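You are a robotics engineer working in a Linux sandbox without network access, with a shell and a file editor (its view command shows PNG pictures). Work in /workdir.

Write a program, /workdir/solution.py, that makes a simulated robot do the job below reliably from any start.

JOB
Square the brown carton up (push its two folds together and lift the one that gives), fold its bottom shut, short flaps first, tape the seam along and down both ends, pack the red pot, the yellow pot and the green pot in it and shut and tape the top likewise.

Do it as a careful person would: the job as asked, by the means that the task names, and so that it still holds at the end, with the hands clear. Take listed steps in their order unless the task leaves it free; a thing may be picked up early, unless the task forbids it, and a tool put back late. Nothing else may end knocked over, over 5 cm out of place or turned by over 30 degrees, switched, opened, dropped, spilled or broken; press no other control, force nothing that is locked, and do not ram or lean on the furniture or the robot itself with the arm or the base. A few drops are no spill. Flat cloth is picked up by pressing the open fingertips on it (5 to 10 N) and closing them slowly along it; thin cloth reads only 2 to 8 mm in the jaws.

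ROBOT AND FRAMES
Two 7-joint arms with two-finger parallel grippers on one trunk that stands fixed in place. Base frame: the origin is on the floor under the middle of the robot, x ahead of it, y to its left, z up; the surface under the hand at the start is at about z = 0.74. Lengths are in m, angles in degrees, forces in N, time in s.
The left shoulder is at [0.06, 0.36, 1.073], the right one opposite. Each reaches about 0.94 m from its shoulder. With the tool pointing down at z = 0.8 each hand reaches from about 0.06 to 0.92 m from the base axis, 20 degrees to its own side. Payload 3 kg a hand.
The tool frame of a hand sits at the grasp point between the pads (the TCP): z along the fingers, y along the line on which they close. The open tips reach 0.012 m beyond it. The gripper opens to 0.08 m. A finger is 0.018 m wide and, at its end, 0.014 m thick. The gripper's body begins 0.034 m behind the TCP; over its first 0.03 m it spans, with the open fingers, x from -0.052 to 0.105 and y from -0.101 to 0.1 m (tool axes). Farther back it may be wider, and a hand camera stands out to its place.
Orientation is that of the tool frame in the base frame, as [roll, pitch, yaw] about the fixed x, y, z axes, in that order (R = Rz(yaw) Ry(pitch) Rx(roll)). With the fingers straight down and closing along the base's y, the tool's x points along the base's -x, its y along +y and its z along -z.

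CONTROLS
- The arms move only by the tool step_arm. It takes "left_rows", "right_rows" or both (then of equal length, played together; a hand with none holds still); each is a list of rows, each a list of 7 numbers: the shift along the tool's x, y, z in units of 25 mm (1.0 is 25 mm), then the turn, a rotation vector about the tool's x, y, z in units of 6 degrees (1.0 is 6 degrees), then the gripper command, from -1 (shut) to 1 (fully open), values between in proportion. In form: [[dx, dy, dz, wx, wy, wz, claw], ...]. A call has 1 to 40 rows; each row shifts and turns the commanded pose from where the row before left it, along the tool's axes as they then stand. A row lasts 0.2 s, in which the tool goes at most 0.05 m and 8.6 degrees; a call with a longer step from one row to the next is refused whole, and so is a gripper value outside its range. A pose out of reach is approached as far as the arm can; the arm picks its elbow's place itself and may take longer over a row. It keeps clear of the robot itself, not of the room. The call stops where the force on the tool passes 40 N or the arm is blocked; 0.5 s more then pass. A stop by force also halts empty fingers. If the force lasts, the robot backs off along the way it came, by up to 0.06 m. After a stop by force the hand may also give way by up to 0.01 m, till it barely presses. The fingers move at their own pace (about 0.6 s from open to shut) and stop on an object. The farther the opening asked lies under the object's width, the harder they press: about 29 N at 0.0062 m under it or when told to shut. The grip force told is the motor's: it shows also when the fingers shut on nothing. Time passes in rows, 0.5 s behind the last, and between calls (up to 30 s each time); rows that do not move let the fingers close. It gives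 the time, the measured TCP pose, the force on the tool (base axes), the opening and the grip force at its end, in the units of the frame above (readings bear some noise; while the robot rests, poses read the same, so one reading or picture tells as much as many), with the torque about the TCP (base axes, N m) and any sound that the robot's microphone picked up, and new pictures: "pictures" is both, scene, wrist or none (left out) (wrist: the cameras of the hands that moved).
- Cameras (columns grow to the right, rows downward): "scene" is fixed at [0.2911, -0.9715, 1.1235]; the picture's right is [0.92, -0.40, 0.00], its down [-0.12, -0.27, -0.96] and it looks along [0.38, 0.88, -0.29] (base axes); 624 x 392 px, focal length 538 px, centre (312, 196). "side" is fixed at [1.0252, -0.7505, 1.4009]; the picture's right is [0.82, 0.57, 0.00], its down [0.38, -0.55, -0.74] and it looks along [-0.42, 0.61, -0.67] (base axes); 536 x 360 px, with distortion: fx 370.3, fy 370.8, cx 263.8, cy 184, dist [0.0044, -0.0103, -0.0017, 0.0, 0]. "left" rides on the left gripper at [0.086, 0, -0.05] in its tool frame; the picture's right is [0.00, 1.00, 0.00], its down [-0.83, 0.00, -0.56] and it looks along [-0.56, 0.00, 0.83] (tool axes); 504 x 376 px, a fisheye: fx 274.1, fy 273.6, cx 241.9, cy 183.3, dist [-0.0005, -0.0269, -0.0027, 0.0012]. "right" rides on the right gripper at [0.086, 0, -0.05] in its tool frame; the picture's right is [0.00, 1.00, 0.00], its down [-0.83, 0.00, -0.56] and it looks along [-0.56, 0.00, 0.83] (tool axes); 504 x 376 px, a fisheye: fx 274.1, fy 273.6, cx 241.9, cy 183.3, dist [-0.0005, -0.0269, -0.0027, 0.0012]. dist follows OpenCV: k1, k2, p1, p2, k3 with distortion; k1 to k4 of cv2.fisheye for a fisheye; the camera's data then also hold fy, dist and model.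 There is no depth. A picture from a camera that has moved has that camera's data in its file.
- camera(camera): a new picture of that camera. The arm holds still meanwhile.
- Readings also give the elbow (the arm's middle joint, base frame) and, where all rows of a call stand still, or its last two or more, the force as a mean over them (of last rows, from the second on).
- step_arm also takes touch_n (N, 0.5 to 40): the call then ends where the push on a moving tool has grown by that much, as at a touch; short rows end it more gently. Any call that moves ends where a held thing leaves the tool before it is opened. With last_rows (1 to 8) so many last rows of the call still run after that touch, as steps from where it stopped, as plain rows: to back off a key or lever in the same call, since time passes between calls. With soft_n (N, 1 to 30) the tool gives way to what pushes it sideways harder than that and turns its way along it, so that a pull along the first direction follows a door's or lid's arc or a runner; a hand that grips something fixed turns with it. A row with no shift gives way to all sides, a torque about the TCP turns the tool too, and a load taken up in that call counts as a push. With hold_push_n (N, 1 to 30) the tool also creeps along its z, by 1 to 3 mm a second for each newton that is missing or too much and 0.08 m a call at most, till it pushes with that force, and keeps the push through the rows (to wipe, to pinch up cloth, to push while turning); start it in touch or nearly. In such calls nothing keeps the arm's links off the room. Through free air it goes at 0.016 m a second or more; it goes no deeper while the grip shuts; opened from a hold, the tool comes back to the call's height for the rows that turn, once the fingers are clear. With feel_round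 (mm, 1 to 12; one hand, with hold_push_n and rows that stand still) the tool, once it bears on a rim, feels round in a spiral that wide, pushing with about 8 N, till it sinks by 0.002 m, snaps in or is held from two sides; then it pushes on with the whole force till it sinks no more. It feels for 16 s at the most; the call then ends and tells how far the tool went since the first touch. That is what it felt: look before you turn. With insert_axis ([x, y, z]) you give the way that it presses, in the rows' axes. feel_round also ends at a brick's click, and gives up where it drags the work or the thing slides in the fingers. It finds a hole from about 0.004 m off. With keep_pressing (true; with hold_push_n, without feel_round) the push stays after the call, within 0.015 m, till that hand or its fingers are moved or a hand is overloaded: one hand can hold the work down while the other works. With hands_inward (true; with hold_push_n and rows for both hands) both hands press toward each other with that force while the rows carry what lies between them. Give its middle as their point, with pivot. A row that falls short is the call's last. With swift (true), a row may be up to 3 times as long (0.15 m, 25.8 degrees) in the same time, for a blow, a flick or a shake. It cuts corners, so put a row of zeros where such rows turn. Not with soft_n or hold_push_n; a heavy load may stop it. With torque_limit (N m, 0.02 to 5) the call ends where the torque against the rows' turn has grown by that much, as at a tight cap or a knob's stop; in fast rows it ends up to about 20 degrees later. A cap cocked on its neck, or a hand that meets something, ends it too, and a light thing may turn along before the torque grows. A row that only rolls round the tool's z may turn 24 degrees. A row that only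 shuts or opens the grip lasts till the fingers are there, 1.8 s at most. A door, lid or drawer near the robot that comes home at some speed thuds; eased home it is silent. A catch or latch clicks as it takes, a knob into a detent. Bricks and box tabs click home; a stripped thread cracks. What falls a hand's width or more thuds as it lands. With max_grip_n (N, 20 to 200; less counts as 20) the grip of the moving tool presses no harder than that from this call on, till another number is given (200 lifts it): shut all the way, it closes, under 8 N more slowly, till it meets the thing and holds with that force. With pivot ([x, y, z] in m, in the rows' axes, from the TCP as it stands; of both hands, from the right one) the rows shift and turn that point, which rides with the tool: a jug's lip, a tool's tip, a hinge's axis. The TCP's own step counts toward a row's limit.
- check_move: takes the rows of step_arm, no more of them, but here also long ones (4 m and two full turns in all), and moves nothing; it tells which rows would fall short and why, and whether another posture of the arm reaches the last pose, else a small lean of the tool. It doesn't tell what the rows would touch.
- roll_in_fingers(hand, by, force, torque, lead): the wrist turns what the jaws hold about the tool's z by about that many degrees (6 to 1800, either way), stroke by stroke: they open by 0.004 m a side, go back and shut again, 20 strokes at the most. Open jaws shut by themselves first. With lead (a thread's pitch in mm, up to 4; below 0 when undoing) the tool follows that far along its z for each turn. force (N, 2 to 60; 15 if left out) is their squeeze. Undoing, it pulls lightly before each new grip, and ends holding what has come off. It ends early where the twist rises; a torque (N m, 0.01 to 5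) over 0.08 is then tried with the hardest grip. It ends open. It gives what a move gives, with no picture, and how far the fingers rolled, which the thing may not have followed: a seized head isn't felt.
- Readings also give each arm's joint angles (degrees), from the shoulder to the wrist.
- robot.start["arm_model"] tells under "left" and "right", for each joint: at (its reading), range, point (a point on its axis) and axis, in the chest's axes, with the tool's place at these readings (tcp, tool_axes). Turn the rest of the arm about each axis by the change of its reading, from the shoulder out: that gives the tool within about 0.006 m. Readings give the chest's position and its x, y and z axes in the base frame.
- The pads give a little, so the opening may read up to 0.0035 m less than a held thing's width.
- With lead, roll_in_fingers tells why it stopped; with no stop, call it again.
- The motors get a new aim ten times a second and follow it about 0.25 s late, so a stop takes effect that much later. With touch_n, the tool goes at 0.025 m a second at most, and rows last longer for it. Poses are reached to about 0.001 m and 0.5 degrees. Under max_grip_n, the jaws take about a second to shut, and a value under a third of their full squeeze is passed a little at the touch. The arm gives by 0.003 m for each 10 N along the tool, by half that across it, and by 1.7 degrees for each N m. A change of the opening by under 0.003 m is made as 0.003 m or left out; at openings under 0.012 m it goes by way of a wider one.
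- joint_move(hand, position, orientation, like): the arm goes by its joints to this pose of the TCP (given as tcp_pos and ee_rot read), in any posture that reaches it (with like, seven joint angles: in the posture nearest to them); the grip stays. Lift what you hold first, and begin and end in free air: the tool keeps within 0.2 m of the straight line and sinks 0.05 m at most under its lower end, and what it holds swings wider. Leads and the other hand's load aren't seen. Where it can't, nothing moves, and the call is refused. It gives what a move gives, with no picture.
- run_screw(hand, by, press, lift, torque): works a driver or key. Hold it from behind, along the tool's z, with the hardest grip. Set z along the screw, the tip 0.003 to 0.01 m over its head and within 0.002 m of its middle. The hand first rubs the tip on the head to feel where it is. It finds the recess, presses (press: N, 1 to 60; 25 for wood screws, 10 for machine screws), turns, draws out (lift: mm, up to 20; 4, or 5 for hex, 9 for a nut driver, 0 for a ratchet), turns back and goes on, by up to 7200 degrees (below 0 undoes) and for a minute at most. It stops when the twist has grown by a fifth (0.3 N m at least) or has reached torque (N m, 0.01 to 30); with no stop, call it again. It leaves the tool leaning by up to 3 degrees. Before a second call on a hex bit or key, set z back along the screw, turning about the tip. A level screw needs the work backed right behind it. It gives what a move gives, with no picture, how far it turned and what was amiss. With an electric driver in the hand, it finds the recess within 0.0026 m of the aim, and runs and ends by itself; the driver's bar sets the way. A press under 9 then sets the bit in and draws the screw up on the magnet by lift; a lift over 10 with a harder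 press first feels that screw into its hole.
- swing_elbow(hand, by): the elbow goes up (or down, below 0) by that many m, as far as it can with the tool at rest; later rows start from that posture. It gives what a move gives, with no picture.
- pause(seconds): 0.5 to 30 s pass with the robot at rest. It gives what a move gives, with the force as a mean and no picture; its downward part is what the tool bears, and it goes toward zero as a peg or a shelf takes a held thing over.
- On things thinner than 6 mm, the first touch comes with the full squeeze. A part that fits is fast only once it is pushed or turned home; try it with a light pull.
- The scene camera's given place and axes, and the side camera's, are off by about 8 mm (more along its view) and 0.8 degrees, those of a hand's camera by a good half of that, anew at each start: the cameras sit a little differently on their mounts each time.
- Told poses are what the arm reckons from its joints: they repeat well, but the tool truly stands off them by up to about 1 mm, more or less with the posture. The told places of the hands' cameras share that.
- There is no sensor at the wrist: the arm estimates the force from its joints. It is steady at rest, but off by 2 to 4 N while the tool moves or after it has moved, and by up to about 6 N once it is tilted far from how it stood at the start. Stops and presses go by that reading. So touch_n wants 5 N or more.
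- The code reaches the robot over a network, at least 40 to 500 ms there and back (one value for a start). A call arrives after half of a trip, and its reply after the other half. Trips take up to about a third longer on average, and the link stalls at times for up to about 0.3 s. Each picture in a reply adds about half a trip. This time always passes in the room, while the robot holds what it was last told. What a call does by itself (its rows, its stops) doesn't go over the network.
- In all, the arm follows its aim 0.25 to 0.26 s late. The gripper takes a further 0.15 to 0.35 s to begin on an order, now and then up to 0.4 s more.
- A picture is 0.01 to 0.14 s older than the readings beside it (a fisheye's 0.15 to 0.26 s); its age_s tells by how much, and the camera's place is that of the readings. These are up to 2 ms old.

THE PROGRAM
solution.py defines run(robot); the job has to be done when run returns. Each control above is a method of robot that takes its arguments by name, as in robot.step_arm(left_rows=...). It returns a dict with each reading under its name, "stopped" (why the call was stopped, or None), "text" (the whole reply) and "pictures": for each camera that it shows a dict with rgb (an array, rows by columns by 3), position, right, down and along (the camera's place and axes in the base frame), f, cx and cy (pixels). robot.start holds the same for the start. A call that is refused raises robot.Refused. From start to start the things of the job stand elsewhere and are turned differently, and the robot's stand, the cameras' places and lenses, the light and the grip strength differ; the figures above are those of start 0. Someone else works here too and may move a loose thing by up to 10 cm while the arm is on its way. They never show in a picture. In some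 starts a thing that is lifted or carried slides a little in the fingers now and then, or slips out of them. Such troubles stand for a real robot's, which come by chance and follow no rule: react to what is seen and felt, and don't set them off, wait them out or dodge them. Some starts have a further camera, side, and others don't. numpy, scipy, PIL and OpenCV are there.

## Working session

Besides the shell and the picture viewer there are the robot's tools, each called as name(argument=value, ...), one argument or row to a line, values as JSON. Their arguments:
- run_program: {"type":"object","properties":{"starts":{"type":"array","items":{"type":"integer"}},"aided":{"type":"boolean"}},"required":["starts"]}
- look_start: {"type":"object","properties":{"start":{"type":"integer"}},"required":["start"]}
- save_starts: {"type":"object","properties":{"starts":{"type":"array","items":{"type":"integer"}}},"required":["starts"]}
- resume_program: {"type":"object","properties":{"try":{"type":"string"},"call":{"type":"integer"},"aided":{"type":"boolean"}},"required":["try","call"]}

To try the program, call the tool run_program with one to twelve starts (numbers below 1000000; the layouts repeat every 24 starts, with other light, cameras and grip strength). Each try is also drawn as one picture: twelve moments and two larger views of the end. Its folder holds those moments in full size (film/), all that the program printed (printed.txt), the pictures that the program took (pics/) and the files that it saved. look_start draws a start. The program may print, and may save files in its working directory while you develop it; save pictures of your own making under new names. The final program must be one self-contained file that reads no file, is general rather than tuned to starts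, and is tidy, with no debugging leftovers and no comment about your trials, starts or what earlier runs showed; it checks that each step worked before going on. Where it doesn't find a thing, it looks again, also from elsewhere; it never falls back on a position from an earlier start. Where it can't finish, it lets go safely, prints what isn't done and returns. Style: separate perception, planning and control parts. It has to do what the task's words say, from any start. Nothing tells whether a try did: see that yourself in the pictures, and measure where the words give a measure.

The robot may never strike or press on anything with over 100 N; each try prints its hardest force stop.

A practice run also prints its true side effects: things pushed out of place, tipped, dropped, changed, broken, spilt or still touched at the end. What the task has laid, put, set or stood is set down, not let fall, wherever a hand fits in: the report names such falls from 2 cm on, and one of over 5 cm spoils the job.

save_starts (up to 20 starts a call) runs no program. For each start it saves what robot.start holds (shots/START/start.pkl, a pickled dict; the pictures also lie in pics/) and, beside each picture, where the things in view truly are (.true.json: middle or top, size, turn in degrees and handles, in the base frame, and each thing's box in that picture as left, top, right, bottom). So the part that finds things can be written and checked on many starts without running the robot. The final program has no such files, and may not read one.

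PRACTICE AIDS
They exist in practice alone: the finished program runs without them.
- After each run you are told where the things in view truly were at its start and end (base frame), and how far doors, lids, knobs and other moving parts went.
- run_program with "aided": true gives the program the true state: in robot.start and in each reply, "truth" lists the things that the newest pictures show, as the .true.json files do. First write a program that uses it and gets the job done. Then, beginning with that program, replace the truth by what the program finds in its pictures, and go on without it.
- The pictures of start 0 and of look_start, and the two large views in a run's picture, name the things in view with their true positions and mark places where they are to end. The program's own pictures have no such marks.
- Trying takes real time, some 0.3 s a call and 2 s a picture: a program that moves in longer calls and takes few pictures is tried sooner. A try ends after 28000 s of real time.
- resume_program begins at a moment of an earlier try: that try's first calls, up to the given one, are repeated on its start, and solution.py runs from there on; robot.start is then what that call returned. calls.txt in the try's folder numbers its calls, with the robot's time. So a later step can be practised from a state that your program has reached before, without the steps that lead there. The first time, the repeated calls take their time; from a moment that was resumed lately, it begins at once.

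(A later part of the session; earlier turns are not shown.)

```bash
cd /workdir && cat src/1_common.py src/4_control.py src/6_run.py
```

```text
"""Squares up a flat carton, tapes its bottom, packs three pots and tapes its top.

Parts: geometry and sizes, perception (hand cameras), planning (arms, room, places,
tool paths), control (the robot's calls) and the job that ties them together.
Lengths are in m, angles in degrees, and all places are in the base frame.
"""
import collections
import contextlib
import copy
import functools
import itertools
import math
from dataclasses import dataclass, field, replace

import cv2
import numpy as np
from scipy.spatial.transform import Rotation

# ======================================================================================
# Geometry and sizes
# ======================================================================================

X, Y, Z = np.eye(3)
HANDS = ("left", "right")
POTS = ("red", "yellow", "green")

TABLE = 0.74                                   # height of the table top
LENGTH, WIDTH, HEIGHT = 0.22, 0.15, 0.102      # inside of the carton
CARD = 0.003                                   # thickness of its board
FLAP = 0.076                                   # from a flap's hinge to its free edge
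SHORT_DROP = 0.004                             # the short flaps hinge that far under the rim
POT_RADIUS, POT_HEIGHT = 0.0275, 0.04
GUN_MIDDLE = TABLE + 0.029                     # height of the lying gun's middle plane
ROLL, ROLLER = (0.129, 0.027), (0.234, -0.032)  # ahead and left of the handle's middle
GUN_GRIP = 0.063                               # the grip, as near the heavy roll as fingers fit


class Failure(Exception):
    """A step did not work."""


class Touch(Failure):
    """A careful move ended at a touch."""


class Refusal(Failure):
    """The robot would not make a move."""


def vec(*values):
    return np.array(values, float)


def unit(v):
    return np.asarray(v, float) / np.linalg.norm(v)


def sind(angle):
    return math.sin(math.radians(angle))


def cosd(angle):
    return math.cos(math.radians(angle))


def wrap(angle, period=360.0):
    return (angle + period / 2) % period - period / 2


def heading(yaw):
    """The level unit vector with that yaw."""
    return vec(cosd(yaw), sind(yaw), 0)


def yaw_of(v):
    return math.degrees(math.atan2(v[1], v[0]))


def at_height(point, z):
    return vec(point[0], point[1], z)


def apart(p, q):
    """The distance of two points as seen from above."""
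    return math.hypot(p[0] - q[0], p[1] - q[1])


def turn(axis, angle):
    return Rotation.from_rotvec(unit(axis) * angle, degrees=True).as_matrix()


def rotvec(matrix):
    return Rotation.from_matrix(matrix).as_rotvec()


def euler(axes):
    """Roll, pitch and yaw of these axes."""
    yaw = yaw_of(axes[:, 0]) if apart(axes[:, 0], Z) > 1e-6 else 0.0
    rest = turn(Z, -yaw) @ axes
    return [math.degrees(math.atan2(-rest[1, 2], rest[1, 1])), math.degrees(math.atan2(-rest[2, 0], rest[0, 0])), yaw]


def frame(z, x):
    """Axes (as columns) with that z and an x as near as can be to the given one."""
    z = unit(z)
    x = unit(x - z * np.dot(x, z))
    return np.column_stack([x, np.cross(z, x), z])


def leaning(toward, lean):
    """Tool axes with the camera on the side `toward` and the wrist leaning to that side."""
    return frame(-Z * cosd(lean) - toward * sind(lean), toward)


@dataclass
class Thing:
    """Something that lies or stands on the table."""
    x: float
    y: float
    yaw: float = 0.0

    @property
    def ahead(self):
        return heading(self.yaw)

    @property
    def left(self):
        return heading(self.yaw + 90)

    def point(self, ahead=0.0, left=0.0, z=TABLE):
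        return vec(self.x, self.y, z) + ahead * self.ahead + left * self.left


@dataclass
class Tube(Thing):
    """The carton on its side: the middle of the wall beneath, with the right fold ahead."""
    skew: float = 2.3                          # 0 is flat and 90 square

    def solids(self):
        slant = WIDTH / 2 * (self.ahead * cosd(self.skew) + Z * sind(self.skew))
        return carton_solids(self.point(z=TABLE + CARD) + slant, self.ahead, Z, self.left,
                             self.skew, [0] * 4, [0] * 4)

    def freedom(self):
        """The values that a fit may change, and by how much."""
        return vec(self.x, self.y, self.yaw, self.skew), vec(0.02, 0.02, 8, min(self.skew / 3, 10))

    def changed(self, values):
        return Tube(*values)


@dataclass
class Box(Thing):
    """The carton standing, with its seam ahead. Flap angles count inward from upright."""
    skew: float = 90.0
    closed_below: bool = False
    long_flaps: tuple = (0.0, 0.0)             # right, left
    short_flaps: tuple = (0.0, 0.0)            # far, near

    @property
    def rim(self):
        return TABLE + HEIGHT + (0.001 if self.closed_below else FLAP - 0.001)

    def solids(self):
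        upper = [self.long_flaps[0], self.short_flaps[0], self.long_flaps[1], self.short_flaps[1]]
        solids = carton_solids(self.point(z=self.rim - HEIGHT / 2), self.ahead, self.left, Z,
                               self.skew, upper, [0] * 4)
        if not self.closed_below:
            return solids
        floor = Solid.block(self.point(-LENGTH / 2, -WIDTH / 2), LENGTH * self.ahead, WIDTH * self.left, CARD * Z)
        return [solid for i, solid in enumerate(solids) if i % 3 < 2] + [floor]

    def freedom(self):
        """The values that a fit may change, and by how much."""
        values = vec(self.x, self.y, self.yaw, self.skew, *self.long_flaps, *self.short_flaps)
        return values, vec(0.02, 0.02, 8, 0.2 if self.closed_below else 8, 10, 10, 10, 10)

    def changed(self, values):
        return Box(*values[:4], self.closed_below, tuple(values[4:6]), tuple(values[6:]))


@dataclass
class Room:
    """The table's near edge, the walls at its sides and the leaflet that stands on it."""
    edge: float
    left: float
    right: float
    leaflet: Thing = None

    def region(self, margin):
        """The ranges of x and y in which things are looked for."""
        return (self.edge + margin, self.edge + 0.55), (self.right + margin, self.left - margin)

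    def holds(self, points):
        """Whether the points lie over the table."""
        (near, far), (right, left) = self.region(0.01)
        x, y = points[..., 0], points[..., 1]
        return (x > near) & (x < far) & (y > right) & (y < left)


@dataclass
class Scene:
    """What is known of the room and of the loose things in it."""
    room: Room
    carton: Thing = None
    gun: Thing = None
    pots: dict = field(default_factory=dict)

    def solids(self):
        pots = [solid for pot in self.pots.values() for solid in pot_solids(pot)]
        return self.carton.solids() + lying_gun_solids(self.gun) + pots


class Solid:
    """A convex prism: a ring of corners, swept along a vector."""

    def __init__(self, ring, sweep):
        self.corners = np.vstack([ring, ring + sweep])

    @classmethod
    def block(cls, corner, a, b, c):
        return cls(corner + np.array([0 * a, a, a + b, b]), c)

    @classmethod
    def cylinder(cls, foot, radius, height, axes=np.eye(3), sides=24):
        angles = np.arange(sides) * 2 * np.pi / sides
        ring = np.outer(np.cos(angles), axes[:, 0]) + np.outer(np.sin(angles), axes[:, 1])
        return cls(foot + radius * (1 + 3.3 / sides ** 2) * ring, height * axes[:, 2])

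    def faces(self):
        """Outward normals and offsets: the sides, then the two ends."""
        k = len(self.corners) // 2
        ring = self.corners[:k]
        sides = np.roll(ring, -1, axis=0) - ring
        end = np.cross(sides[0], sides[1])
        normals = np.vstack([np.cross(sides, self.corners[k] - ring[0]), end, end])
        points = np.vstack([ring, ring[0], self.corners[k]])
        outward = np.sign(np.sum(normals * (points - self.corners.mean(axis=0)), axis=1))
        normals *= (outward / np.linalg.norm(normals, axis=1))[:, None]
        return normals, np.sum(normals * points, axis=1)

    def outline(self, eye):
        """The edges, as pairs of corner numbers, that bound the solid as seen from there."""
        normals, offsets = self.faces()
        seen = normals @ eye > offsets
        k = len(self.corners) // 2
        i = np.arange(k)
        j = (i + 1) % k
        return np.vstack([np.c_[i, j][seen[i] != seen[k]],
                          np.c_[i + k, j + k][seen[i] != seen[k + 1]],
                          np.c_[j, j + k][seen[i] != seen[j]]])

    def range(self, eye, rays):
        """How far each ray goes till it meets the solid (infinite where it misses)."""
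        normals, offsets = self.faces()
        rate = rays @ normals.T
        steps = (offsets - normals @ eye) / np.where(rate == 0, 1e-12, rate)
        enter = np.where(rate < 0, steps, 0).max(axis=-1)
        leave = np.where(rate >= 0, steps, np.inf).min(axis=-1)
        return np.where(enter < leave, enter, np.inf)


def carton_solids(middle, along, across, up, skew, upper, lower):
    """Walls and flaps; `upper` and `lower` hold four flap angles each, going round."""
    slant = WIDTH * (along * cosd(skew) + across * sind(skew))
    first = middle - (LENGTH * along + slant) / 2
    corners = [first, first + LENGTH * along, first + LENGTH * along + slant, first + slant]
    hand = np.dot(np.cross(along, across), up)
    solids = []
    for i, start in enumerate(corners):
        side = corners[(i + 1) % 4] - start
        way = unit(side)
        out = hand * np.cross(way, up)
        solids.append(Solid.block(start - HEIGHT / 2 * up - 0.001 * way, side + 0.002 * way,
                                  HEIGHT * up, CARD * out))
        hinge = HEIGHT / 2 - SHORT_DROP * (i % 2)
        for end, angle in ((up, upper[i]), (-up, lower[i])):
            solids.append(Solid.block(
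                start + 0.0027 * way + hinge * end, side - 0.0054 * way,
                FLAP * (end * cosd(angle) - out * sind(angle)),
                CARD * (out * cosd(angle) + end * sind(angle))))
    return solids


def pot_solids(pot, foot=TABLE):
    return [Solid.cylinder(pot.point(z=foot), POT_RADIUS - 0.0012, POT_HEIGHT - 0.01),
            Solid.cylinder(pot.point(z=foot + POT_HEIGHT - 0.01), POT_RADIUS, 0.01)]


def gun_solids(middle, axes):
    """Handle, roll and roller; the axes point ahead, to the roll's side and across."""
    def place(*offsets):
        return middle + axes @ vec(*offsets)
    half = [(0.0065, -0.017), (0.0105, -0.013), (0.0105, 0.013), (0.0065, 0.017)]
    ring = [place(-0.058, sign * a, sign * b) for sign in (1, -1) for a, b in half]
    return [Solid(np.array(ring), 0.118 * axes[:, 0]),
            Solid.cylinder(place(*ROLL, -0.0255), 0.0528, 0.051, axes),
            Solid.cylinder(place(*ROLLER, -0.027), 0.012, 0.054, axes, sides=12)]


def lying_gun_solids(gun):
    return gun_solids(gun.point(z=GUN_MIDDLE), turn(Z, gun.yaw))


def leaflet_solids(leaflet):
    """The tent behind the middle of its front foot; ahead points away from the robot."""
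    ring = np.array([leaflet.point(0, -0.21), leaflet.point(0.193, -0.21),
                     leaflet.point(0.0965, -0.21, TABLE + 0.265)])
    return [Solid(ring, 0.42 * leaflet.left)]


# ======================================================================================
# Control
# ======================================================================================

class Body:
    """Sends poses to the robot. Its rows act on the commanded pose, so that is kept here."""

    def __init__(self, robot):
        self.robot = robot
        self.readings = dict(robot.start)
        self.sounds = ""                # all that was heard since this was last emptied
        self.aim = {hand: self.pose(hand, self.opening(hand)) for hand in HANDS}

    def pose(self, hand, opening):
        axes = Rotation.from_euler("xyz", self.readings[hand + "_ee_rot"], degrees=True).as_matrix()
        return Pose(vec(*self.readings[hand + "_tcp_pos"]), axes, opening)

    def opening(self, hand):
        return self.readings[hand + "_opening"]

    def postures(self):
        return {hand: vec(*self.readings[hand + "_joint angles"]) for hand in HANDS}

    def lag(self, hand, offset=np.zeros(3)):
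        """By how much a point that rides with the tool is held back from its aim."""
        aim, real = self.aim[hand], self.pose(hand, 0)
        return aim.point - real.point + (aim.axes - real.axes) @ offset

    def call(self, name, **arguments):
        try:
            reply = getattr(self.robot, name)(**arguments)
        except self.robot.Refused as refusal:
            raise Refusal(f"the robot refused a move: {refusal}") from None
        self.readings.update(reply)
        self.sounds += str(reply.get("heard", ""))
        trouble = reply.get("stopped") or next((key for key in reply if "out of reach" in key), None)
        if trouble:
            self.aim = {hand: self.pose(hand, self.aim[hand].opening) for hand in HANDS}
            raise (Touch if "as much as was asked" in trouble else Failure)(f"a move was cut short: {trouble}")
        return reply

    def row(self, start, goal):
        shift = start.axes.T @ (goal.point - start.point) / 0.025
        twist = np.degrees(rotvec(start.axes.T @ goal.axes)) / 6
        return [*map(float, shift), *map(float, twist), float(np.clip(goal.opening / 0.04 - 1, -1, 1))]

    def move(self, ways, step=0.03, turn_step=8.0, rest=1, **options):
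        """Follows the ways by so many metres and degrees a row, then rests for some rows."""
        paths = subdivide(self.aim, ways, step, turn_step)
        paths = {hand: [self.aim[hand], *path, *path[-1:] * rest] for hand, path in paths.items()}
        for first in range(0, len(next(iter(paths.values()))) - 1, 40):
            parts = {hand: path[first:first + 41] for hand, path in paths.items()}
            self.aim.update({hand: part[-1] for hand, part in parts.items()})
            self.call("step_arm", **{hand + "_rows": [self.row(*pair) for pair in zip(part, part[1:])]
                                     for hand, part in parts.items()}, **options)

    def creep(self, ways):
        """Follows ways that should be free; a touch ends the move."""
        self.move(ways, 0.01, touch_n=10)

    def settle(self, ways):
        """Lowers what is held along the ways, or till it touches down."""
        with contextlib.suppress(Touch):
            self.move(ways, 0.004, touch_n=7)

    def grip(self, hand, opening):
        self.move({hand: [shifted(self.aim[hand], 0, opening)]}, rest=4)

    def swing(self, hand, pose, posture):
        """Goes to the pose by the joints; the grip stays."""
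        before, self.aim[hand] = self.aim[hand], pose
        try:
            self.call("joint_move", hand=hand, position=pose.point.tolist(), orientation=euler(pose.axes), like=posture.tolist())
        except Refusal:
            self.aim[hand] = before
            raise

    def picture(self, hand):
        return self.call("camera", camera=hand)["pictures"][hand]


def run(robot):
    job = Job(robot)
    steps = job.steps()
    for number, (_, step) in enumerate(steps):
        if not job.attempt(step):
            print("Not done: " + ", ".join(name for name, _ in steps[number:]) + ".")
            return
    print("The pots are packed, and the carton is taped at its bottom and its top.")
```

```bash
cd /workdir && sed -n 1,420p src/3_planning.py
```

```text
# ======================================================================================
# Planning: the arms and what they must keep clear of
# ======================================================================================

Pose = collections.namedtuple("Pose", "point axes opening")

OPEN = 0.08
PLANNING_STEP = (0.04, 12)      # paths are checked every so many metres and degrees
DOWN = frame(-Z, -X)

# Balls (x, y, z, radius) that stand for a hand and for what it holds, in tool axes.
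HAND_BALLS = [(0, y, z, 0.022) for y in (-0.08, -0.04, 0, 0.04, 0.08) for z in (-0.056, -0.09)] + [
    (0.088, 0, -0.065, 0.024), (-0.035, 0, -0.064, 0.022), (0, 0, -0.155, 0.046)]
GUN_BALLS = [(GUN_GRIP - ahead, left, 0, radius) for ahead, left, radius in ((*ROLL, 0.056), (*ROLLER, 0.028), (-0.048, 0, 0.02))]
POT_BALLS = [(0, 0, 0.014, 0.036)]


def shifted(pose, by, opening=None):
    return Pose(pose.point + by, pose.axes, pose.opening if opening is None else opening)


def tips_at(point, axes, opening):
    """The pose that puts the middle of the fingers' ends at that point."""
    return Pose(point - 0.012 * axes[:, 2], axes, opening)


def subdivide(starts, ways, step, turn_step):
    """Cuts the hands' ways into poses at most a step apart that belong together in time."""
    poses = {hand: [starts[hand]] for hand in ways}
    for goals in zip(*ways.values()):
        legs = {hand: (poses[hand][-1], goal, rotvec(poses[hand][-1].axes.T @ goal.axes))
                for hand, goal in zip(ways, goals)}
        count = max(math.ceil(max(np.linalg.norm(b.point - a.point) / step,
                                  np.degrees(np.linalg.norm(twist)) / turn_step, 1) - 1e-6)
                    for a, b, twist in legs.values())
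        for hand, (a, b, twist) in legs.items():
            poses[hand] += [Pose(a.point + (b.point - a.point) * k / count,
                                 a.axes @ Rotation.from_rotvec(twist * k / count).as_matrix(), b.opening)
                            for k in range(1, count + 1)]
    return {hand: way[1:] for hand, way in poses.items()}


def hand_balls(points, axes, opening, load=()):
    """The hand's balls (x, y, z, radius) for a row of tool poses."""
    fingers = [(0, side * (opening / 2 + out), z, radius) for side in (1, -1)
               for out, z, radius in ((0.007, 0.002, 0.009), (0.013, -0.022, 0.013))]
    local = np.array([*HAND_BALLS, *fingers, *load])
    centres = points[..., None, :] + local[:, :3] @ np.swapaxes(axes, -1, -2)
    return np.concatenate([centres, np.broadcast_to(local[:, 3:], centres.shape[:-1] + (1,))], axis=-1)


def gap_between(first, second):
    """The smallest gap between two sets of balls."""
    distance = np.linalg.norm(first[..., :, None, :3] - second[..., None, :, :3], axis=-1)
    return (distance - first[..., :, None, 3] - second[..., None, :, 3]).min(axis=(-1, -2))


class Obstacles:
    """Blocks and cylinders, for measuring gaps to."""

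    def __init__(self, solids):
        self.shapes = []
        for solid in solids:
            corners, k = solid.corners, len(solid.corners) // 2
            side, sweep = corners[1] - corners[0], corners[k] - corners[0]
            axes = frame(sweep, side)
            middle = corners.mean(axis=0)
            local = np.abs((corners - middle) @ axes)
            radius = np.hypot(local[:, 0], local[:, 1]).max() if k > 4 else 0.0
            self.shapes.append((middle, axes, local.max(axis=0) * ((0, 0, 1) if radius else 1), radius))

    def gap(self, balls):
        gap = np.full(balls.shape[:-2], 1.0)
        for middle, axes, half, radius in self.shapes:
            out = np.maximum(np.abs((balls[..., :3] - middle) @ axes) - half, 0)
            distance = np.hypot(np.maximum(np.hypot(out[..., 0], out[..., 1]) - radius, 0), out[..., 2])
            gap = np.minimum(gap, (distance - balls[..., 3]).min(axis=-1))
        return gap


def fixed_solids(room):
    """The walls with their door posts, and the leaflet."""
    solids = [Solid.block(vec(room.edge + 0.72, -2, 0), X, 4 * Y, 3 * Z)]
    for y, out in ((room.left, Y), (room.right, -Y)):
        solids += [Solid.block(vec(room.edge - 0.06, y, 0), X, out, 3 * Z),
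                   Solid.block(vec(room.edge - 0.07, y, 0) - 0.025 * out, 0.07 * X, out, 3 * Z)]
    if room.leaflet:
        ahead, left = room.leaflet.ahead, room.leaflet.left
        slope = 0.0965 * ahead + 0.265 * Z
        solids.append(Solid.block(room.leaflet.point(-0.006, -0.21), slope, 0.42 * left,
                                  0.3 * np.cross(left, unit(slope))))
    return solids


def loose_solids(scene):
    """The solids of the loose things, by name."""
    solids = {colour: pot_solids(pot) for colour, pot in scene.pots.items()}
    if scene.carton:
        solids["carton"] = scene.carton.solids()
    if scene.gun:
        solids["gun"] = lying_gun_solids(scene.gun)
    solids["table"] = [Solid.block(vec(scene.room.edge - 0.01, -2, TABLE), X, 4 * Y, -0.2 * Z)]
    return solids


def obstacles(scene, but=()):
    loose = [solid for name, solids in loose_solids(scene).items() if name not in but for solid in solids]
    return Obstacles(fixed_solids(scene.room) + loose)


class Arm:
    """An arm's kinematics, worked out for many postures at a time."""

    RADII = vec(0.07, 0.07, 0.065, 0.065, 0.06, 0.055, 0.035, 0.05, 0.05, 0.048)

    def __init__(self, start, hand):
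        model = start["arm_model"][hand]
        chest, origin = np.array(start["chest axes"], float), np.array(start["chest position"], float)
        self.zero = np.array(model["at"], float)
        self.low, self.high = np.array(model["range"], float).T
        self.pivots = np.array(model["point"]) @ chest + origin
        self.hinges = np.array([unit(axis) for axis in model["axis"]]) @ chest
        self.tcp = np.array(model["tcp"]) @ chest + origin
        self.tool = Rotation.from_matrix((np.array(model["tool_axes"]) @ chest).T).as_matrix()
        self.backward = -np.sign(self.hinges[6] @ self.tool[:, 2])     # the arms mirror each other
        self.crosses = np.array([np.cross(np.eye(3), axis) for axis in self.hinges])

    def chain(self, postures):
        """The tool's place and axes, and each joint's pivot and axis."""
        angles = np.radians(postures - self.zero)[..., None, None]
        turns = np.eye(3) + np.sin(angles) * self.crosses + (1 - np.cos(angles)) * (self.crosses @ self.crosses)
        axes, shift, pivots, hinges = np.eye(3), np.zeros(postures.shape[:-1] + (3,)), [], []
        for i in range(7):
            pivots.append(axes @ self.pivots[i] + shift)
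            axes = axes @ turns[..., i, :, :]
            hinges.append(axes @ self.hinges[i])
            shift = pivots[-1] - axes @ self.pivots[i]
        return axes @ self.tcp + shift, axes @ self.tool, np.stack(pivots, axis=-2), np.stack(hinges, axis=-2)

    def solve(self, postures, pose, rounds):
        """Moves the postures to the pose with the least joint motion, as the robot does.

        Gives them with what they miss the pose by and how freely they move there.
        """
        for k in range(rounds + 1):
            point, axes, pivots, hinges = self.chain(postures)
            miss = np.c_[pose.point - point, 0.3 * rotvec(pose.axes @ np.swapaxes(axes, 1, 2))]
            rates = np.concatenate([np.cross(hinges, point[:, None] - pivots), 0.3 * hinges], axis=2)
            square = np.swapaxes(rates, 1, 2) @ rates
            if k == rounds:
                return postures, np.linalg.norm(miss, axis=1), np.sqrt(np.abs(np.linalg.eigvalsh(square)[:, 0]))
            change = (rates @ np.linalg.solve(square + 1e-4 * np.eye(6), miss[..., None]))[..., 0]
            change *= np.minimum(1, 0.4 / (np.abs(change).max(axis=1, keepdims=True) + 1e-9))
            postures = np.clip(postures + np.degrees(change), self.low, self.high)

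    def postures(self, pose, near):
        """A spread of postures that reach the pose, with the elbow up and the shoulder forward."""
        seeds = np.random.default_rng(0).uniform((-50, -10, -70, 60, -150, 10, -190), (50, 50, 70, 150, 150, 130, 100), (150, 7))
        found, miss, _ = self.solve(np.vstack([near, seeds]), pose, 30)
        kept = []
        for posture in found[(miss < 5e-4) & (np.abs(found[:, 0]) < 115) & (np.abs(found[:, 2]) < 125)]:
            if all(np.abs(posture - other).max() > 7 for other in kept):
                kept.append(posture)
        return np.array(kept).reshape(-1, 7)

    def balls(self, postures):
        """Balls (x, y, z, radius) that stand for the links, without the hand."""
        _, _, pivots, hinges = self.chain(postures)
        shoulder, upper, elbow, wrist, flange = (pivots[..., i, :] for i in (1, 2, 3, 4, 6))
        bend, fork = hinges[..., 3, :], -hinges[..., 5, :]
        back, rear = self.backward * hinges[..., 4, :], self.backward * hinges[..., 6, :]
        centres = np.stack([(shoulder + upper) / 2, upper, elbow + 0.05 * bend, elbow - 0.05 * bend,
                            wrist + 0.3 * back, wrist + 0.21 * back, wrist + 0.11 * back + 0.075 * fork,
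                            wrist + 0.07 * fork, wrist, flange + 0.125 * rear], axis=-2)
        return np.concatenate([centres, np.broadcast_to(self.RADII[:, None], centres.shape[:-1] + (1,))], axis=-1)

    def all_balls(self, postures, load=()):
        return np.concatenate([self.balls(postures), hand_balls(*self.chain(postures)[:2], OPEN, load)], axis=-2)


class Planner:
    """Finds postures in which tool paths can be followed, and joint routes to them."""

    GAP = 0.04          # gaps, joint margins and mobilities from which on all is well
    MARGIN = 20.0
    MOBILITY = 0.06

    def __init__(self, start):
        self.arms = {hand: Arm(start, hand) for hand in HANDS}

    def hand_gap(self, path, around, load=()):
        return min(around.gap(hand_balls(pose.point, pose.axes, pose.opening, load)) for pose in path)

    def tracks(self, hand, path, now, around):
        """Each way to follow the path: its postures, and a score that is above 0 if it works."""
        arm = self.arms[hand]
        postures = arm.postures(path[0], now)
        if not len(postures):
            return np.zeros((0, len(path), 7)), np.zeros(0)
        track, score = [], np.ones(len(postures))
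        for pose in path:
            postures, miss, mobility = arm.solve(postures, pose, 3)
            margin = np.minimum(postures - arm.low, arm.high - postures).min(axis=1)
            score = np.min([score, (margin - 2) / self.MARGIN, mobility / self.MOBILITY - 0.1, 1.2 - miss / 0.001], axis=0)
            track.append(postures)
        track = np.stack(track, axis=1)
        return track, np.minimum(score, around.gap(arm.balls(track)).min(axis=1) / self.GAP)

    def postures(self, ways, now, scene, touched=(), load=(), apart_till=None):
        """The best postures to begin these ways in: (score, {hand: track of postures}).

        With `apart_till` the other arm stays where it is for only that many poses of the path.
        """
        starts = {hand: way[0] for hand, way in ways.items()}
        paths = subdivide(starts, ways, *PLANNING_STEP)
        links = obstacles(scene, but=[name for name in touched if name in POTS or name == "gun"])
        untouched = obstacles(scene, but=[*touched, "table"])
        limit = min(self.hand_gap(path, untouched, load) for path in paths.values()) / (self.GAP / 4)
        choices = {}
        for hand in HANDS:
            if hand not in ways:
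                choices[hand] = [(1.0, 0.0, now[hand][None], self.arms[hand].all_balls(now[hand][None]))]
                continue
            tracks, scores = self.tracks(hand, paths[hand], now[hand], links)
            costs = 0.001 * np.linalg.norm(tracks[:, 0] - now[hand], axis=1)
            choices[hand] = [(scores[i], costs[i], tracks[i], self.arms[hand].all_balls(tracks[i, :apart_till], load))
                             for i in np.argsort(costs - scores)[:10]]
        best, best_worth = (-np.inf, {}), -np.inf
        for left, right in itertools.product(*choices.values()):
            arms_only = len(Arm.RADII)
            between = min(gap_between(left[3][:, :arms_only], right[3]).min(), gap_between(left[3], right[3][:, :arms_only]).min())
            score = min(left[0], right[0], between / self.GAP)
            worth = score + 0.2 * (left[0] + right[0]) - left[1] - right[1]
            if worth > best_worth:
                tracks = {hand: choice[2] for hand, choice in zip(HANDS, (left, right)) if hand in ways}
                best, best_worth = (min(score, limit), tracks), worth
        return best

    def choose(self, makers, colour, now, scene, least=0.0):
        """Of these makers of a manoeuvre on a pot, the first that is easy, else the best, or None."""
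        best, around = None, obstacles(scene, but=[colour, "table"])
        for make in makers:
            ways = joined(make(scene.pots[colour]))
            if all(self.hand_gap(way, around) > 0.003 for way in ways.values()):
                score, _ = self.postures(ways, now, scene, [colour])
                if score > least:
                    best, least = make, score
                if score > 0.4:
                    break
        return best

    def taping(self, now, scene):
        """The way to tape the box with the gun tilted as far as there is room and reach."""
        def scores(taping):
            return [self.postures(ways, now, scene, ["carton"], GUN_BALLS, taping.together())[0]
                    for ways in (taping.beginning(), joined(taping.plan()))]

        upright = Taping(scene.carton, 0)
        wanted = np.minimum(np.array(scores(upright)) - 0.03, (0.4, 0.1))
        tilted = (Taping(scene.carton, tilt) for tilt in (45, 40, 35, 30, 25, 20, 10))
        return next((taping for taping in tilted if all(scores(taping) > wanted)), upright)

    def route(self, hand, now, goal, scene, load=()):
        """Postures that lead from the present one to the goal through free air, or None."""
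        arm, around = self.arms[hand], obstacles(scene)
        other = next(self.arms[h].all_balls(now[h]) for h in HANDS if h != hand)

        def gaps(postures):
            balls = arm.all_balls(postures, load)
            return np.minimum(around.gap(balls), gap_between(balls, other))

        def free(first, last):
            share = np.linspace(0, 1, 21)[:, None]
            postures = first[:, None] + (last - first)[:, None] * share
            points = arm.chain(postures)[0]
            line = points[:, :1] + (points[:, -1:] - points[:, :1]) * share
            near_line = np.linalg.norm(points - line, axis=2).max(axis=1) < 0.17
            stays_up = points[..., 2].min(axis=1) > np.minimum(points[:, 0, 2], points[:, -1, 2]) - 0.04
            return near_line & stays_up & (gaps(postures).min(axis=1) > wanted)

        start = now[hand]
        wanted = min(0.035, gaps(start) - 0.004, gaps(goal) - 0.004)
        if gap_between(arm.all_balls(goal, load), other) < 0:
            return None
        if free(start[None], goal[None])[0]:
            return [goal]
        random = np.random.default_rng(0)
        for count, spread in ((1, 12), (1, 25), (2, 15), (2, 28), (3, 15), (3, 28)):
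            stops = np.linspace(start, goal, count + 2) + np.zeros((300, 1, 1))
            stops[:, 1:-1] += random.normal(0, spread, (300, 1, 7)) + random.normal(0, spread / 3, (300, count, 7))
            stops[:, 1:-1] = np.clip(stops[:, 1:-1], arm.low + 8, arm.high - 8)
            for k in range(count + 1):
                stops = stops[free(stops[:, k], stops[:, k + 1])] if len(stops) else stops
            if len(stops):
                return list(stops[np.linalg.norm(np.diff(stops, axis=1), axis=2).sum(axis=1).argmin(), 1:])
        return None


# ======================================================================================
# Planning: places
# ======================================================================================

SEAM_YAW = -17.0        # gives each arm one end and one side of the box


def gun_side(scene):
    """The y of the gun's leftmost point."""
    return max(solid.corners[:, 1].max() for solid in lying_gun_solids(scene.gun))


def before_leaflet(room, right, left):
    """The least x of the leaflet's foot between these two y."""
    if room.leaflet is None:
        return room.edge + 0.7
    sides = np.clip([right, left], room.leaflet.y - 0.21, room.leaflet.y + 0.21) - room.leaflet.y
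    return room.leaflet.x - (math.tan(math.radians(room.leaflet.yaw)) * sides).max()


def work_place(scene):
    """Where the box is to stand: in good reach of both arms, and clear of wall, gun and leaflet."""
    room = scene.room
    y = max(min(-0.06, room.left - 0.44), gun_side(scene) + 0.31)
    x = np.clip(before_leaflet(room, y - 0.15, y) - 0.285, 0.57, 0.62)
    return Box(max(x, room.edge + 0.09), y, SEAM_YAW)


def opening_place(scene, place):
    """Where the flat carton is to lie, with room for the right hand between its fold and the gun."""
    gun = Obstacles(lying_gun_solids(scene.gun))
    for y in place.y - 0.06 + np.arange(0, 0.2, 0.01):
        x = min(0.63, before_leaflet(scene.room, y - 0.26, y + 0.22) - 0.165)
        flat = Tube(max(x, scene.room.edge + 0.09), y, -90.0)
        balls = np.vstack([hand_balls(*pose) for pose in joined(square_up(flat))["right"]])
        if gun.gap(balls) > 0.02 and y - 0.26 > gun_side(scene) + 0.03:
            break
    return flat


class WorkSpace:
    """The room that the hands and the carton will need, which the pots have to leave."""

    def __init__(self, flat, place):
        tube, shut = replace(flat, skew=75), replace(place, long_flaps=(90, 90))
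        wrist = [(0, 0, -0.215, 0.056)]
        balls = []
        for manoeuvre in (square_up(flat), stand_up(tube, place), turn_over(shut)):
            ways = joined(manoeuvre)
            for path in subdivide({hand: way[0] for hand, way in ways.items()}, ways, 0.03, 15).values():
                balls += [hand_balls(*pose, wrist) for pose in path]
        self.balls = np.vstack(balls)
        self.cartons = Obstacles(flat.solids() + replace(flat, skew=140).solids())
        self.place = place

    def allows(self, pot, margin=0.0):
        if (pot.point() - self.place.point()) @ self.place.left < 0.235 + margin:
            return False
        body = Solid.cylinder(pot.point(), POT_RADIUS + margin, POT_HEIGHT, sides=8)
        return (Obstacles([body]).gap(self.balls) > 0.008
                and self.cartons.gap(np.r_[pot.point(z=TABLE + 0.02), POT_RADIUS + margin][None]) > 0.025)


def parkings(scene, space):
    """The pots that are in the way, each with a free spot to take it to; the best pairs first."""
    def spaced(spot, others):
        return all(apart(spot.point(), other.point()) > 0.087 for other in others)

    room, pots = scene.room, scene.pots
    settled = [colour for colour, pot in pots.items() if space.allows(pot) and pot.y < room.left - 0.075
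               and all(apart(pot.point(), other.point()) > 0.075 for other in pots.values() if other is not pot)]
    if len(settled) == len(pots):
        return
    grid = [Thing(x, y) for x in np.arange(max(room.edge + 0.045, 0.47), 0.89, 0.015)
            for y in np.arange(room.left - 0.085, space.place.y + 0.12, -0.015)[::-1]]
    grid = [spot for spot in grid if space.allows(spot, margin=0.004)]
    for count, from_wall in itertools.product(range(len(settled), -1, -1), (0.17, 0.14, 0.11, 0.08)):
        for staying in itertools.combinations(settled, count):
            spots = []
            for spot in grid:
                if spot.y < room.left - from_wall and spaced(spot, spots + [pots[colour] for colour in staying]):
                    spots.append(spot)
            if len(spots) >= len(pots) - count:
                pairs = [(colour, spot) for colour in pots if colour not in staying for spot in spots[:len(pots) - count + 1]
                         if spaced(spot, [pot for name, pot in pots.items() if name != colour])
                         and apart(spot.point(), pots[colour].point()) > 0.01]
                yield from sorted(pairs, key=lambda pair: apart(pair[1].point(), pots[pair[0]].point()))
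    raise Failure("there is no free place to put the pots aside")


def spots_by_box(scene, colour):
    """Free spots at the box's left for that pot, the handiest first."""
    room, box = scene.room, scene.carton
    spots = [box.point(ahead, left) for ahead in np.arange(-0.2, 0.21, 0.05) for left in (0.25, 0.29, 0.33)]
    return [Thing(*spot[:2]) for spot in sorted(spots, key=lambda spot: apart(spot, box.point(-0.03, 0.27)))
            if spot[0] > room.edge + 0.045 and spot[1] < room.left - 0.085
            and all(apart(spot, pot.point()) > 0.087 for name, pot in scene.pots.items() if name != colour)]


# ======================================================================================
# Planning: tool paths. A manoeuvre is {phase: {hand: [poses]}}, in the order of its phases.
# ======================================================================================

def joined(manoeuvre, phases=None):
    """Each hand's poses over the phases; a hand that rests in one keeps its pose."""
    phases = [manoeuvre[name] for name in phases or manoeuvre]
    ways = {hand: [] for hand in HANDS if any(hand in phase for phase in phases)}
    for phase in phases:
        length = len(next(iter(phase.values())))
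        for hand, way in ways.items():
            way += phase.get(hand) or (way[-1:] or next(p[hand] for p in phases if hand in p)[:1]) * length
    return ways


def mirrored(pose_of, steps, left=1):
    """The same steps for both hands, each on its own side (1 or -1)."""
    return {hand: [pose_of(side, *step) for step in steps] for hand, side in zip(HANDS, (left, -left))}


def camera_pose(target, azimuth, tilt, distance, opening=OPEN):
```

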